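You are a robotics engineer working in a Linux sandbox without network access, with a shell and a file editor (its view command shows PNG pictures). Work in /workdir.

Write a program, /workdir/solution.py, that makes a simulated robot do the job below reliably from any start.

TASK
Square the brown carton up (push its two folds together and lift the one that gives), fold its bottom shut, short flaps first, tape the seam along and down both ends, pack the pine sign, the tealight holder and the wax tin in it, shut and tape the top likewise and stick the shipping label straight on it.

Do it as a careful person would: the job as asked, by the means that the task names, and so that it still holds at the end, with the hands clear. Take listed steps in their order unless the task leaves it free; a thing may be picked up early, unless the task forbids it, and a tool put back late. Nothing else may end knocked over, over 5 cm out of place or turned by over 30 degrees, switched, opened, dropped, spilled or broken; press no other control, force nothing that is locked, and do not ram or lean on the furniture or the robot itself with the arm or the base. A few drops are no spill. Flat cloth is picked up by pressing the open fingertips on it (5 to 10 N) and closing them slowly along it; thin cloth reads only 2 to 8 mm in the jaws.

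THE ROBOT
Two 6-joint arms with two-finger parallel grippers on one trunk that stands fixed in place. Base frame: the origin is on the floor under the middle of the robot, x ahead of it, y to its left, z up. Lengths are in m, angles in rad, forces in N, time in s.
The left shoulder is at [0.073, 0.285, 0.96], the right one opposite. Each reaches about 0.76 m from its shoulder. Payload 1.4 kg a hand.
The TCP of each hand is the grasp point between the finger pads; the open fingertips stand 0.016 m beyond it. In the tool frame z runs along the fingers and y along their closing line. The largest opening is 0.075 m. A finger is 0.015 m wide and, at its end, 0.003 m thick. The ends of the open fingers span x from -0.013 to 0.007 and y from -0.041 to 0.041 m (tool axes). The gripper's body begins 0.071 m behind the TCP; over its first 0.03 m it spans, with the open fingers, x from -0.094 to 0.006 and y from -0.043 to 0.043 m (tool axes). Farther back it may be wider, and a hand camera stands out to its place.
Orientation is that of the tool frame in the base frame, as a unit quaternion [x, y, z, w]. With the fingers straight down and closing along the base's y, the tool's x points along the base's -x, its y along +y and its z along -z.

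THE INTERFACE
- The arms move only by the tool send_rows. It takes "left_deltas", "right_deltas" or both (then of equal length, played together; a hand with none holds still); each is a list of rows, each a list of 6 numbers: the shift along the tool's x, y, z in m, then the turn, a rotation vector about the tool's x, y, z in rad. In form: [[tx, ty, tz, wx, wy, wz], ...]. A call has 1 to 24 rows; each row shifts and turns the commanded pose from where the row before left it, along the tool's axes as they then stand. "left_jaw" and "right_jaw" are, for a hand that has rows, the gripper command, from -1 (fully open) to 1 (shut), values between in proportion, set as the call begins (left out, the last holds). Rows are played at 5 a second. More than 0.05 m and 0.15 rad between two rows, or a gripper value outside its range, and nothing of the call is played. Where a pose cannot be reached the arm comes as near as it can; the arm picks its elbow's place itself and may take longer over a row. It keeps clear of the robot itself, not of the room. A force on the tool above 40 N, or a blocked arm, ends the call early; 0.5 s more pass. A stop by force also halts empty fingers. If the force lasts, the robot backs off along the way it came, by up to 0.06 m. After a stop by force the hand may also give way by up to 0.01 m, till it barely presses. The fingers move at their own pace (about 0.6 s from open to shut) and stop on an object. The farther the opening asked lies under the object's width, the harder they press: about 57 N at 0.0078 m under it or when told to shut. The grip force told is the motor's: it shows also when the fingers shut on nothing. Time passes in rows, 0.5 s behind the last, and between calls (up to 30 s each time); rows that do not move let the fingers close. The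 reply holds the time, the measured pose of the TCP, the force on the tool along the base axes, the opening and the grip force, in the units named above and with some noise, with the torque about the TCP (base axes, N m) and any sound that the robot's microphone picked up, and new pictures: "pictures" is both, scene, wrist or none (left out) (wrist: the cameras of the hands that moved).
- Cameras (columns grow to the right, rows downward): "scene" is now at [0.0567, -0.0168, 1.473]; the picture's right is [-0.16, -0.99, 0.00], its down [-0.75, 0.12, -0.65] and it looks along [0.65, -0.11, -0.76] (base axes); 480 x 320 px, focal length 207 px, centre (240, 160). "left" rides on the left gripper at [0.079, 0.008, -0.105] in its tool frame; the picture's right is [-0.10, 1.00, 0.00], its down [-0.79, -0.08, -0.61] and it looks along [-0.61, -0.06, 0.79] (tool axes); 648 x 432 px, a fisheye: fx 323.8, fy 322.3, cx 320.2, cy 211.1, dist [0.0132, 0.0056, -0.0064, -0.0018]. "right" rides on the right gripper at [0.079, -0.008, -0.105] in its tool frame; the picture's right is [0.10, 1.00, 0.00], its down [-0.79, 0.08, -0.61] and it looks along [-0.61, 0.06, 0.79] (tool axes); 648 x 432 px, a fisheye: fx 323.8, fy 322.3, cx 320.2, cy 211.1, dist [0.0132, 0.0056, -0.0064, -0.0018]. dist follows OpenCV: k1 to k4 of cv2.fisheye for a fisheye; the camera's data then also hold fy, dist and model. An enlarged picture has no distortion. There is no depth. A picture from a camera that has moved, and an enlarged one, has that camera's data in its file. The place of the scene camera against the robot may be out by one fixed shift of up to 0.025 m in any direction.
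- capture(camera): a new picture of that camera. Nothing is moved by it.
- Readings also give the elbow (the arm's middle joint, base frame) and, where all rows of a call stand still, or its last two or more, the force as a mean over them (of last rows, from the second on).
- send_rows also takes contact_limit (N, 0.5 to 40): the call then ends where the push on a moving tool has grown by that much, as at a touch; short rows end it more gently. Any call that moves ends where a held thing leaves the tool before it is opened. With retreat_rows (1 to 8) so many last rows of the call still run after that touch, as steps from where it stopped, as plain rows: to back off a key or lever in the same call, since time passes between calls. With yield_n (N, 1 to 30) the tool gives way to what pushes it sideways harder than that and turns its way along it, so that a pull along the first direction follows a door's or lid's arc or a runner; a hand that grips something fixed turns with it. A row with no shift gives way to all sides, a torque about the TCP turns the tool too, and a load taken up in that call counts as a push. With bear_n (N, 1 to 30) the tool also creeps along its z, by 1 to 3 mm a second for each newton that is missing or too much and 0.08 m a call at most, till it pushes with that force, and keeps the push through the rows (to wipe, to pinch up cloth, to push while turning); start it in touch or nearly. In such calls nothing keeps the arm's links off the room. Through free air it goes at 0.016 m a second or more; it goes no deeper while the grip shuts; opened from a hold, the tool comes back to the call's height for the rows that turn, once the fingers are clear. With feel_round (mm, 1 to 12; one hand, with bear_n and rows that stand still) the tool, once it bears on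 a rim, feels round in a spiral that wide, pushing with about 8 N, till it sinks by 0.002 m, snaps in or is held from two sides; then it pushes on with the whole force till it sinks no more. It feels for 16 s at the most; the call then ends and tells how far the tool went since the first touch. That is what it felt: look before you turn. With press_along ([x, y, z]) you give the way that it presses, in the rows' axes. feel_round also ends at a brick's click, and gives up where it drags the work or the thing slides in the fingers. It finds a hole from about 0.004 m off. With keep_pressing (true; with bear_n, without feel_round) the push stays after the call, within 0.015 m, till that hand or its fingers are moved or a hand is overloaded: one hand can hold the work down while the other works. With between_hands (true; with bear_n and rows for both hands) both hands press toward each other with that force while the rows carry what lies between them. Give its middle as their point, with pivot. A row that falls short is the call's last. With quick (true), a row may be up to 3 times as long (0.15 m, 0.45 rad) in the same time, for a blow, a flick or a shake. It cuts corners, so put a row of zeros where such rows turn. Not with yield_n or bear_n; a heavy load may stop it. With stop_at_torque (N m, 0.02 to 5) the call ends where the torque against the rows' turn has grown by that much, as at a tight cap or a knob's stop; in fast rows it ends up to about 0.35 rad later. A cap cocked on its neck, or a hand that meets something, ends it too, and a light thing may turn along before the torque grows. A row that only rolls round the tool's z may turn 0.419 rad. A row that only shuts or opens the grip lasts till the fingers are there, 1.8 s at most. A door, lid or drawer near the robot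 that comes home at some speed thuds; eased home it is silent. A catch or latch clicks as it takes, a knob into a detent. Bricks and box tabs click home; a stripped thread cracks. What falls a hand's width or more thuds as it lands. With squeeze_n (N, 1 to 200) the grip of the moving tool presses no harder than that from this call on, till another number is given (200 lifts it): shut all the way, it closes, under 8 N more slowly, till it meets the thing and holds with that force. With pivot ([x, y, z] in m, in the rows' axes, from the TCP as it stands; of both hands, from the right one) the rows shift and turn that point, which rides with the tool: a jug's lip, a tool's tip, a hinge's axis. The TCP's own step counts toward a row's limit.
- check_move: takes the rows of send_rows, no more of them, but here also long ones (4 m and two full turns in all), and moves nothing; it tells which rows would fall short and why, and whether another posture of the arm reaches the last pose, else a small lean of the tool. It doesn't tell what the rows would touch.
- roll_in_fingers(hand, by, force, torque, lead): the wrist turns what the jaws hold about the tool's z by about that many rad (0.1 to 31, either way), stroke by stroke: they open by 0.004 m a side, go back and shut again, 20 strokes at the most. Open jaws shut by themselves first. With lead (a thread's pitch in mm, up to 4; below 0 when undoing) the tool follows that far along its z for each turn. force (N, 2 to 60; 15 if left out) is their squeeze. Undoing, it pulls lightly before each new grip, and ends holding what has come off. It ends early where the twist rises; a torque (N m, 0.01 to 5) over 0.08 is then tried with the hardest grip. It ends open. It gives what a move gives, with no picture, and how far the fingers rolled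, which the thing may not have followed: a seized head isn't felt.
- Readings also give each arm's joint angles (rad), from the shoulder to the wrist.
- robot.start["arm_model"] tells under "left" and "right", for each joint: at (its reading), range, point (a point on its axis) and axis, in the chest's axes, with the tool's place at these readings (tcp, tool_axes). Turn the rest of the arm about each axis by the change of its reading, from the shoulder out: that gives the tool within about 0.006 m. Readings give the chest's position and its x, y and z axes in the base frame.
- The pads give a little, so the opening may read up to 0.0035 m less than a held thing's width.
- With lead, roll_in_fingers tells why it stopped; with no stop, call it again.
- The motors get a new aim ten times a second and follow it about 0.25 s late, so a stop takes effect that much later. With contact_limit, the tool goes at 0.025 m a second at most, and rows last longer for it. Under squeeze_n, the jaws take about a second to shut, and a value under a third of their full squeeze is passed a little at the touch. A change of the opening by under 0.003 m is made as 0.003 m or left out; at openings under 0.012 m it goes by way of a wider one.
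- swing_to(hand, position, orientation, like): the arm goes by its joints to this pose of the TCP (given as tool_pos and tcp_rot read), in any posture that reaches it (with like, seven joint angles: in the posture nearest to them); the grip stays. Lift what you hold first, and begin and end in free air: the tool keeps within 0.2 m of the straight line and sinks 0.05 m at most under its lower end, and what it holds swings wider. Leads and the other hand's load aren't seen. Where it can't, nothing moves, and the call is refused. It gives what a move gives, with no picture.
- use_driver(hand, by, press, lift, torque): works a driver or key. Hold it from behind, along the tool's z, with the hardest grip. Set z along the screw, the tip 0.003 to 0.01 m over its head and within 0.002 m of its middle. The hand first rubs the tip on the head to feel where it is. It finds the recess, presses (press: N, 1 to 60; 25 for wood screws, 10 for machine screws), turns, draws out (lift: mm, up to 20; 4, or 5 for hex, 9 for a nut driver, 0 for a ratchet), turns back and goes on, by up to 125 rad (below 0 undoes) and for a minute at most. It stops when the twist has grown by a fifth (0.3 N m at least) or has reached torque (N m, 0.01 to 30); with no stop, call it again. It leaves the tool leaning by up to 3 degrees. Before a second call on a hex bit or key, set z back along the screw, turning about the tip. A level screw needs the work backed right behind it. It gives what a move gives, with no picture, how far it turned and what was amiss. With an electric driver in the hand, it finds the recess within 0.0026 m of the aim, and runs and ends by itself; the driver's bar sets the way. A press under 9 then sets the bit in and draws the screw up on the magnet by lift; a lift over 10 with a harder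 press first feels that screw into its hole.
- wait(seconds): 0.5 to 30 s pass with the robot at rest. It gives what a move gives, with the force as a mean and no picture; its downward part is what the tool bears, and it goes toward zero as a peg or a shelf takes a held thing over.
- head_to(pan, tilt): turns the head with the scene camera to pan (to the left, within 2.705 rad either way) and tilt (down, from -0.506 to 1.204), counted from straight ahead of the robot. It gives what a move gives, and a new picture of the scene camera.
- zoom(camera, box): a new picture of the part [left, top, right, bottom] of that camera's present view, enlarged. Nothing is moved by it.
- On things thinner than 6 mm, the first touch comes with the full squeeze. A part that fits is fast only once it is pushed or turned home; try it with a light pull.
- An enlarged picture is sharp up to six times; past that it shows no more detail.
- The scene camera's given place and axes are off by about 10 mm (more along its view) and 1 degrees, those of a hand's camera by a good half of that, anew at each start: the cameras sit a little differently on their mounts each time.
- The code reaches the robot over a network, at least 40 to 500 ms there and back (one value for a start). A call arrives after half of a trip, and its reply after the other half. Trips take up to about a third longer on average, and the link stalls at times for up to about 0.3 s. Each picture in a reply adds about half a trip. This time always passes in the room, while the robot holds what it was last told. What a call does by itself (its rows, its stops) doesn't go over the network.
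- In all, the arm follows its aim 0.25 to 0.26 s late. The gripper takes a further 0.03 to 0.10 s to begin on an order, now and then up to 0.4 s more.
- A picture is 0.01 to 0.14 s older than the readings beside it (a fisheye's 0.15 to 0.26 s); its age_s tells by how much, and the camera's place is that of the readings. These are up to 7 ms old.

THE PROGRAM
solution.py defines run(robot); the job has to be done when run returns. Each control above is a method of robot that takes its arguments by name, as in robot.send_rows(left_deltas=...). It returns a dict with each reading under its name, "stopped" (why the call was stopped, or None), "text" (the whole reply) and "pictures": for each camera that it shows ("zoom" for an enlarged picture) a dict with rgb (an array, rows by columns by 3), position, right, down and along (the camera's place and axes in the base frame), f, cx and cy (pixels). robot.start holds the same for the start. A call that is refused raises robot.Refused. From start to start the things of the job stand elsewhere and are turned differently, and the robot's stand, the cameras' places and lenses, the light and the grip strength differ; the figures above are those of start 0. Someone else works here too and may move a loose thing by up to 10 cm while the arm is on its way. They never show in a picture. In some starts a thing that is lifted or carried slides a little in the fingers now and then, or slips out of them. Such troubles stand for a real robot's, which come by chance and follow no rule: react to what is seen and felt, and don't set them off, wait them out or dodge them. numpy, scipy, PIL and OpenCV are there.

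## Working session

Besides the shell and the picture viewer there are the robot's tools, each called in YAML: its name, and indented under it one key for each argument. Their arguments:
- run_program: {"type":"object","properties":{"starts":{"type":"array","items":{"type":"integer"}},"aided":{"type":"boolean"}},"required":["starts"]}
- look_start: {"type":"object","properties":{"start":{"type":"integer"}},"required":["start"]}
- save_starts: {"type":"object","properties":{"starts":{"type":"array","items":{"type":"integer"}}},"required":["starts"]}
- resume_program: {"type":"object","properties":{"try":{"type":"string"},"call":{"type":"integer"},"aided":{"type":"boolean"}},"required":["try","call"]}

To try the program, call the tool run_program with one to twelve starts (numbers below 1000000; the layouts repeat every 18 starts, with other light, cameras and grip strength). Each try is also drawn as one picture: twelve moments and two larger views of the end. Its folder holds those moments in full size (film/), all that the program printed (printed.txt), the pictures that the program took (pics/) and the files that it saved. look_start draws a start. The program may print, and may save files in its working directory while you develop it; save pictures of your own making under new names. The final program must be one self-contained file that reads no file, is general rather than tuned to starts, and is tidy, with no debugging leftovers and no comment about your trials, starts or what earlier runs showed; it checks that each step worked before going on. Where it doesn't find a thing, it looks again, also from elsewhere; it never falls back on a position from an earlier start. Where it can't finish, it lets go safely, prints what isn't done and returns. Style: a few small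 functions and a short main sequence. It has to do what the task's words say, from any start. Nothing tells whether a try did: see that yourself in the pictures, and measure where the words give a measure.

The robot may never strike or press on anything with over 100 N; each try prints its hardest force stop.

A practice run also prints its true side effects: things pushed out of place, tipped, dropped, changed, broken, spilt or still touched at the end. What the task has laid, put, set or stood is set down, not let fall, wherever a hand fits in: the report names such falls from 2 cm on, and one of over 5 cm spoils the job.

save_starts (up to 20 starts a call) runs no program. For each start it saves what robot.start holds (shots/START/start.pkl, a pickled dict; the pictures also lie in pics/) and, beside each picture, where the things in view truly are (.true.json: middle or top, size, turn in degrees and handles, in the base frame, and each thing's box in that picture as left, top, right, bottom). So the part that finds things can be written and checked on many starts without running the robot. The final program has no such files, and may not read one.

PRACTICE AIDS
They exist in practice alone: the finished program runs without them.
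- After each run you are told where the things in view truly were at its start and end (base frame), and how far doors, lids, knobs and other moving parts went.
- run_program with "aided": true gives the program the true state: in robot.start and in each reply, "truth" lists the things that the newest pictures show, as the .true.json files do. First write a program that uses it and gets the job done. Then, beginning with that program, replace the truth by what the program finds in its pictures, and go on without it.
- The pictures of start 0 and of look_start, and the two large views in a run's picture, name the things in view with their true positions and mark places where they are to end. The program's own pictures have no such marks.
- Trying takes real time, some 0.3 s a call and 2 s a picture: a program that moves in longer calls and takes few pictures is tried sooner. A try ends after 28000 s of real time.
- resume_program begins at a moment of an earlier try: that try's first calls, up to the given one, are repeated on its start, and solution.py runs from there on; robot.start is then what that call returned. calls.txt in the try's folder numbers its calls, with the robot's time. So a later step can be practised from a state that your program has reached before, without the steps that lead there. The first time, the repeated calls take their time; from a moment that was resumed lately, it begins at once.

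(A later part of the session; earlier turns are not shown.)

View /workdir/pics/a.png

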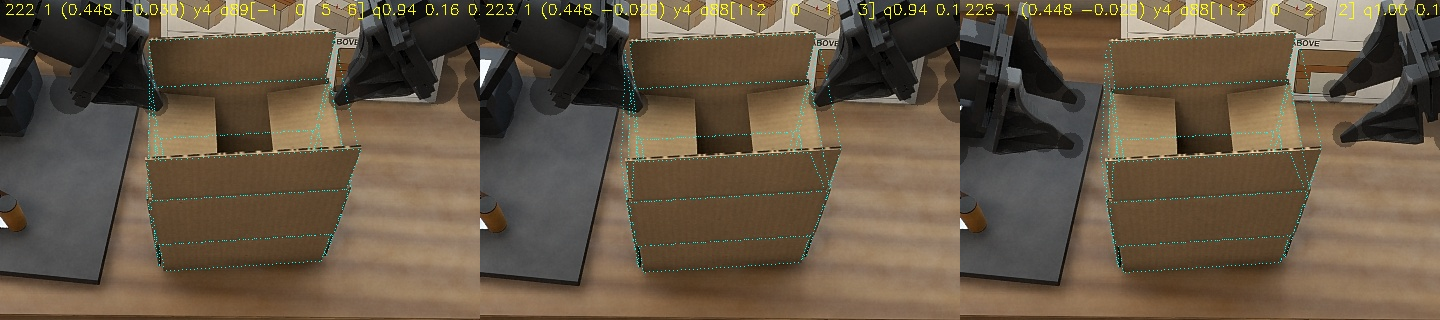

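```bash
cd /workdir && ls src dev && wc -l src/*.py && cat src/a_geometry.py src/b_arms.py
```

```text
dev:
aid.py
b.sh
col.py
e1.py
e10.py
e11.py
e12.py
e13.py
e14.py
e15.py
e16.py
e17.py
e18.py
e19.py
e2.py
e20.py
e21.py
e22.py
e23.py
e24.py
e25.py
e26.py
e27.py
e28.py
e29.py
e3.py
e30.py
e31.py
e4.py
e5.py
e6.py
e7.py
e8.py
e9.py
fitj.py
kin.py
last.sh
lay.py
lib0.py
lib1.py
lib2.py
lib3.py
m1.py
m2.py
m3.py
mk.sh
mont.py
mounts.pkl
o.py
off.py
ortho.py
p.sh
r1.py
s1.py
s2.py
s3.py
t1.py
t2.py
t3.py
tp.py
v1.py
v2.py
v3.py
v4.py
vis.py
vt.py

src:
a_geometry.py
b_arms.py
c_things.py
d_eyes.py
d_find.py
d_head.py
e_square.py
f_turn.py
g_flaps.py
h_tape.py
   98 src/a_geometry.py
  269 src/b_arms.py
  104 src/c_things.py
  214 src/d_eyes.py
  161 src/d_find.py
  128 src/d_head.py
  199 src/e_square.py
  146 src/f_turn.py
  117 src/g_flaps.py
  118 src/h_tape.py
 1554 total
"""Square up a flat carton, close and tape its bottom, pack it, close and tape its top, and label it."""
import itertools
from collections import namedtuple

import cv2
import numpy as np
from scipy.optimize import least_squares
from scipy.spatial.transform import Rotation as Rot

# ---------------------------------------------------------------- geometry

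AHEAD, LEFT, UP = np.eye(3)
ZERO = np.zeros(3)
SIDE = {'left': 1.0, 'right': -1.0}
OTHER = {'left': 'right', 'right': 'left'}
TABLE = 0.74
BOARD = TABLE + 0.015
TIP = np.array([-0.003, 0.0, 0.016])


class Trouble(Exception):
    """A step did not go as planned."""


def expect(holds, what):
    if not holds:
        raise Trouble(what)


def norm(v):
    return np.linalg.norm(v, axis=-1)


def unit(v):
    return np.asarray(v, float) / norm(v)[..., None]


def cos(degrees):
    return np.cos(np.radians(degrees))


def sin(degrees):
    return np.sin(np.radians(degrees))


def wrap(degrees, period=360):
    return (degrees + period / 2) % period - period / 2


def turn(axis, degrees):
    return Rot.from_rotvec(unit(axis) * np.radians(degrees)).as_matrix()


def yawed(degrees):
    c, s = cos(degrees), sin(degrees)
    return np.array([[c, -s, 0], [s, c, 0], [0, 0, 1]])


def yaw_of(v):
    return np.degrees(np.arctan2(v[1], v[0]))


def frame(z, x):
    """Axes with the given z, and with x as near to the given x as can be."""
    z = unit(z)
    x = unit(x - z * (x @ z))
    return np.column_stack([x, np.cross(z, x), z])


def on_table(point):
    return np.array([point[0], point[1], TABLE])


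class Pose(namedtuple('Pose', 'point axes force at', defaults=(ZERO, TIP))):
    """Where the work point `at` (tool axes) is to be, how the tool is turned, and with what force it pushes."""

    @property
    def tcp(self):
        return self.point - self.axes @ self.at

    def moved(self, by):
        return self._replace(point=self.point + by)

    def back(self, by):
        return self.moved(-by * self.axes[:, 2])

    def pushing(self, force):
        return self._replace(force=force)


class Block(namedtuple('Block', 'middle axes half')):
    """A thing's bounding box."""

    def gap(self, points):
        out = np.abs((points - self.middle) @ self.axes) - self.half
        return norm(np.maximum(out, 0)) + np.minimum(out.max(-1), 0)


# ---------------------------------------------------------------- the arms

LOW = np.array([-2.5, -1.536, 0.3, -1.536, -1.536, -2.059])
HIGH = np.array([2.5, 2.059, 3.054, 1.536, 1.536, 2.059])
DRAG = np.array([0.005, 0.016, 0.019, 0.02, 0.018, 0.013])
STIFFNESS = np.array([80.0, 80, 80, 10, 10, 10])
PLATE = Block(np.array([-0.04, 0, 0.875]), np.eye(3), np.array([0.2, 0.42, 0.022]))
PALM = [(x, y, -0.085, 0.016) for x in (-0.08, -0.044, -0.008) for y in (-0.035, 0, 0.035)]
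PALM += [(0.085, 0, -0.112, 0.022), (0.04, 0, -0.12, 0.01), (-0.044, 0, -0.11, 0.03), (-0.044, 0, -0.166, 0.03)]
FINGER = np.array([(-0.044, 0.034, -0.068, 0.014), (-0.032, 0.021, -0.046, 0.014), (-0.018, 0.008, -0.022, 0.011)])
BODY_BALLS = 11 + len(PALM) + 2 * len(FINGER) + 2


def shoulder(hand):
    return np.array([0.06, 0.3 * SIDE[hand], 0.96])


def chain(hand, q):
    """The tool's place and axes, and points along the arm, for joint angles q."""
    yaw, lift, elbow, pitch, side, roll = np.moveaxis(q, -1, 0)[..., None]
    out = np.cos(yaw) * AHEAD + np.sin(yaw) * LEFT

    def ray(angle):
        return np.cos(angle) * out + np.sin(angle) * UP

    fore = np.pi / 2 - lift - elbow
    points = [shoulder(hand) + 0.02 * out]
    for length, angle in ((0.264, fore + elbow), (0.06, fore + np.pi / 2), (0.245, fore), (0.074, fore - pitch)):
        points.append(points[-1] + length * ray(angle))
    z = np.cos(side) * ray(fore - pitch) + np.sin(side) * np.cross(UP, out)
    under = ray(fore - pitch - np.pi / 2)
    x = np.cos(roll) * under + np.sin(roll) * np.cross(z, under)
    return points[-1] + 0.044 * x + 0.1662 * z, np.stack([x, np.cross(z, x), z], -1), points


def solve(hand, tcp, axes):
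    """Joint angles for a pose, and by how much the tightest joint keeps within its range."""
    x, z = axes[..., 0], axes[..., 2]
    w = tcp - 0.1662 * z - 0.044 * x - shoulder(hand)
    out = unit(w * [1, 1, 0])
    side = np.arcsin(np.clip((z * np.cross(UP, out)).sum(-1), -1, 1))
    dip = np.arctan2(-z[..., 2], (z * out).sum(-1))
    r, h = norm(w[..., :2]) - 0.02 - 0.074 * np.cos(dip), w[..., 2] + 0.074 * np.sin(dip)
    a, b, d = 0.264, np.hypot(0.245, 0.06), np.hypot(r, h)
    upper = np.arctan2(h, r) + np.arccos(np.clip((a * a + d * d - b * b) / (2 * a * d), -1, 1))
    fore = np.arctan2(h - a * np.sin(upper), r - a * np.cos(upper)) - np.arctan2(0.06, 0.245)
    under = -np.sin(dip)[..., None] * out - np.cos(dip)[..., None] * UP
    roll = np.arctan2((x * np.cross(z, under)).sum(-1), (x * under).sum(-1))
    q = np.stack([np.arctan2(w[..., 1], w[..., 0]), np.pi / 2 - upper, upper - fore, dip + fore, side, roll], -1)
    return q, np.minimum(np.minimum(q - LOW, HIGH - q).min(-1), 10 * (a + b - d))


def joints(hand, poses):
    return solve(hand, np.array([p.tcp for p in poses]), np.array([p.axes for p in poses]))


def jacobian(hand, q, at):
    tcp, axes, _ = chain(hand, q + 1e-4 * np.eye(7, 6))
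    points = tcp + axes @ at
    return (points[:6] - points[6]) / 1e-4


def balls(hand, q, opening=0.0, held=()):
    """Balls (x, y, z, radius) that fill the arm, the hand and what it holds, all but the fingertips."""
    tcp, axes, (root, elbow, bend, wrist, knuckle) = chain(hand, q)
    fingers = [(FINGER + [0, opening / 2, 0, 0]) * [1, k, 1, 1] for k in (-1, 1)]
    tool = np.vstack([PALM, *fingers, np.reshape(held, (-1, 4))])
    links = [(root, elbow, k, 0.042) for k in (0.4, 0.7, 1)] + [(bend, wrist, k / 6, 0.037) for k in range(7)]
    links += [(wrist, knuckle, 0.6, 0.042)]
    middles = np.concatenate([np.stack([a + k * (b - a) for a, b, k, _ in links], -2),
                              tcp[..., None, :] + tool[:, :3] @ np.swapaxes(axes, -1, -2)], -2)
    radii = np.broadcast_to([link[3] for link in links] + list(tool[:, 3]), middles.shape[:-1])
    return np.concatenate([middles, radii[..., None]], -1)


def apart(a, b):
    a, b = a[..., :, None, :], b[..., None, :, :]
    return (norm(a[..., :3] - b[..., :3]) - a[..., 3] - b[..., 3]).min((-1, -2))


class Arm:
    """One soft arm. It is led ahead of its joints' friction and bent by the force that is wanted."""

    def __init__(self, name, tcp, axes):
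        self.name = name
        self.opening, self.held, self.weight, self.weight_at = 0.075, (), 0.0, ZERO
        self.restart(tcp, axes)

    def restart(self, tcp, axes, sure=False):
        self.command, self.aim, self.sure = (tcp, axes), Pose(tcp + axes @ TIP, axes), sure
        self.lead, self.bias = np.zeros(6), ZERO

    def take(self, held=(), weight=0.0, weight_at=ZERO):
        self.held, self.weight, self.weight_at = held, weight, weight_at

    def balls(self, q):
        tips = [(-0.003, k * self.opening / 2, 0.008, 0.01) for k in (-1, 1)]
        return balls(self.name, q, self.opening, [*tips, *self.held])

    def row(self, aim):
        """Step the command toward aim, and give that step as a row."""
        before, q = joints(self.name, [self.aim, aim])[0]
        self.aim, self.lead = aim, np.clip(self.lead + 8 * (q - before), -DRAG, DRAG)
        torque = jacobian(self.name, q, aim.at) @ aim.force + self.weight * jacobian(self.name, q, self.weight_at) @ UP
        q = solve(self.name, aim.tcp + self.bias, aim.axes)[0] + self.lead + torque / STIFFNESS
        tcp, axes, _ = chain(self.name, np.clip(q, LOW + 0.02, HIGH - 0.02))
        p, R = self.command
        shift, spin = R.T @ (tcp - p), Rot.from_matrix(R.T @ axes).as_rotvec()
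        k = 1 / max(1, norm(shift) / 0.049, norm(spin) / 0.148)
        self.command = p + k * R @ shift, R @ Rot.from_rotvec(k * spin).as_matrix()
        return [float(k * v) for v in (*shift, *spin)]


def between(a, b, k):
    start = a.tcp + a.axes @ b.at
    spin = Rot.from_matrix(a.axes.T @ b.axes).as_rotvec()
    return Pose(start + k * (b.point - start), a.axes @ Rot.from_rotvec(k * spin).as_matrix(),
                a.force + k * (b.force - a.force), b.at)


def row_count(a, b, step):
    shift = norm(a.tcp + a.axes @ b.at - b.point) / step
    spin = Rot.from_matrix(a.axes.T @ b.axes).magnitude() / min(0.13, 0.06 + 3 * step)
    return int(np.ceil(max(1, shift, spin, norm(b.force - a.force) / 2.5) - 1e-6))


class Arms:
    """Both arms, the newest readings, and the things that the arms have to keep clear of."""

    def __init__(self, robot):
        self.robot, self.reply, self.things = robot, robot.start, {}
        self.arm = {hand: Arm(hand, *self.reading(hand)) for hand in SIDE}
        self.chance = np.random.default_rng(0)

    def reading(self, hand):
        return np.array(self.reply[hand + '_tool_pos']), Rot.from_quat(self.reply[hand + '_tcp_rot']).as_matrix()

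    def aim(self, hand):
        return self.arm[hand].aim

    def where(self, hand, at=None):
        tcp, axes = self.reading(hand)
        return tcp + axes @ (self.aim(hand).at if at is None else at)

    def lag(self, hand):
        return self.aim(hand).point - self.where(hand)

    def gap(self, hand):
        return self.reply[hand + '_finger_gap']

    def body(self, hand):
        return self.arm[hand].balls(solve(hand, *self.reading(hand))[0])

    def move(self, step=0.03, rest=0, opening=None, **ways):
        """Lead each named hand through its pose or list of poses; two hands keep in step."""
        ways = {h: [self.aim(h)] + ([w] if isinstance(w, Pose) else list(w)) for h, w in ways.items()}
        rows = {hand: [] for hand in ways}
        for i in range(1, min(map(len, ways.values()))):
            count = max(row_count(w[i - 1], w[i], step) for w in ways.values())
            for hand, w in ways.items():
                rows[hand] += [self.arm[hand].row(between(w[i - 1], w[i], (k + 1) / count)) for k in range(count)]
        jaws = {} if opening is None else opening if isinstance(opening, dict) else dict.fromkeys(ways, opening)
        for hand, width in jaws.items():
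            self.arm[hand].opening = width
        rows = {hand + '_deltas': r + [[0.0] * 6] * rest for hand, r in rows.items()}
        jaws = {hand + '_jaw': 1 - width / 0.0375 for hand, width in jaws.items()}
        for i in range(0, max(map(len, rows.values())), 24):
            self.reply = self.robot.send_rows(**{key: r[i:i + 24] for key, r in rows.items()}, **jaws)
            if self.reply['stopped'] or 'out of reach' in self.reply['text']:
                for hand in ways:
                    self.arm[hand].restart(*self.reading(hand))
                raise Trouble('the arm was stopped: ' + (self.reply['stopped'] or 'out of reach'))

    def grip(self, **openings):
        self.move(rest=4, opening=openings, **{hand: self.aim(hand) for hand in openings})

    def trim(self, hand, *directions):
        """Make up for what the hand lags behind its aim, in all directions or in the given ones."""
        lag, arm = self.lag(hand), self.arm[hand]
        arm.bias = np.clip(arm.bias + 0.8 * (sum(d * (d @ lag) for d in directions) if directions else lag), -0.03, 0.03)

    def clearance(self, body, ignore=()):
        middles, radii = body[..., :3], body[..., 3]
        gaps = [thing.gap(middles) for name, thing in self.things.items() if name not in ignore]
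        gaps = np.min([middles[..., 2] - TABLE, PLATE.gap(middles), *gaps], 0) - radii
        return np.minimum(gaps.min(-1), apart(body[..., :2, :], body[..., 11:, :]))

    def room(self, ignore=(), opening=0.0, **ways):
        """How much room (m) the arms have in the tightest of these poses; a joint near its end counts as tight."""
        rooms, bodies = [], []
        for hand, poses in ways.items():
            q, margin = joints(hand, poses)
            width = opening.get(hand, 0.0) if isinstance(opening, dict) else opening
            bodies.append(balls(hand, q, width, self.arm[hand].held))
            rooms += [margin.min() / 6, self.clearance(bodies[-1], ignore).min()]
        return min(rooms + [apart(*bodies).min() + 0.01] if len(bodies) == 2 else rooms)

    def route(self, hand, goal, other, ignore):
        """Joint angles along a smooth way to goal that keeps clear of the things and of the other arm's way."""
        arm, t = self.arm[hand], np.linspace(0, 1, len(other))[:, None]
        a, b = np.clip(joints(hand, [arm.aim, goal])[0], LOW, HIGH)

        def way(bends):
            return np.clip(a + t * (b - a) + 3 * t * (1 - t) * ((1 - t) * bends[:, :1] + t * bends[:, 1:]), LOW, HIGH)

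        def shortfall(bends):
            body = arm.balls(way(bends))
            gaps = np.minimum(self.clearance(body, ignore), apart(body[..., 5::2, :], other[..., 5::2, :]) - 0.015)
            need = np.minimum(gaps[0, 0] + 0.12 * t.T, gaps[0, -1] + 0.12 * (1 - t.T))
            return np.maximum(np.minimum(need, 0.03) - gaps, 0).max(1)

        raised = np.array([joints(hand, [pose.back(0.02).moved(by * UP) for pose in (arm.aim, goal)])[0] for by in (0.05, 0.12)])
        tries = np.concatenate([np.zeros((1, 2, 6)), raised - [(2 * a + b) / 3, (a + 2 * b) / 3]])
        for spread in (0.35, 0.35, 0.25, 0.25, 0.15, 0.15, 0.1, 0.1):
            best = tries[None, np.argmin(100 * shortfall(tries) + 0.2 * norm(tries).sum(1))]
            if shortfall(best)[0] < 0.002:
                break
            tries = np.concatenate([best, best + spread * self.chance.normal(size=(100, 2, 6))])
        return way(best)[0]

    def travel(self, opening=None, ignore=(), **goals):
        """Bring hands through free air to their goals, and settle them there."""
        for hand in goals:
            if not self.arm[hand].sure:
                self.resume(hand)
        bodies, ways = {hand: np.repeat(self.body(hand)[None], 17, 0) for hand in SIDE}, {}
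        for hand, goal in goals.items():
            ways[hand] = self.route(hand, goal, bodies[OTHER[hand]], ignore)
            bodies[hand] = self.arm[hand].balls(ways[hand])
            self.arm[hand].bias = ZERO
        stride = max(np.abs(np.diff(q, axis=0)).max() for q in ways.values())
        every = max(k for k in (1, 2, 4) if k == 1 or k * stride < 0.12)
        for hand, q in ways.items():
            tcp, axes, _ = chain(hand, q[every:-1:every])
            ways[hand] = [Pose(p, R, ZERO, ZERO) for p, R in zip(tcp, axes)] + [goals[hand]]
        self.move(step=0.045, rest=1, opening=opening, **ways)
        for hand in goals:
            self.trim(hand)

    def resume(self, hand):
        """Tell the arm its pose anew, as the command is not known after a stop."""
        tcp, axes, _ = chain(hand, np.clip(solve(hand, *self.reading(hand))[0], LOW + 0.02, HIGH - 0.02))
        self.reply = self.robot.swing_to(hand=hand, position=tcp.tolist(), orientation=Rot.from_matrix(axes).as_quat().tolist())
        self.arm[hand].restart(tcp, axes, sure=True)

    def withdraw(self, *hands, by=0.04):
        """Ease off, and draw the fingers back and up out of the work."""
        aims = {hand: self.aim(hand).pushing(ZERO) for hand in hands}
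        self.move(step=0.015, **{hand: [aim, aim.back(by).moved(0.4 * by * UP)] for hand, aim in aims.items()})

    def park(self, *hands):
        """Take hands up and aside, out of the head's view."""
        self.travel(**{h: Pose(np.array([0.22, 0.5 * SIDE[h], 0.985]), down(50 * SIDE[h])) for h in hands or SIDE})


def down(yaw=0.0):
    """Fingers straight down, the hand's camera on the side that is nearest at yaw 0."""
    return yawed(yaw) @ np.diag([-1.0, 1, -1])


def in_step(*moments):
    return {hand: [moment[hand] for moment in moments] for hand in moments[0]}


def best(score, *choices):
    """The combination of choices that scores highest; of equals, the first."""
    return max(itertools.product(*choices), key=lambda c: score(*c))
```

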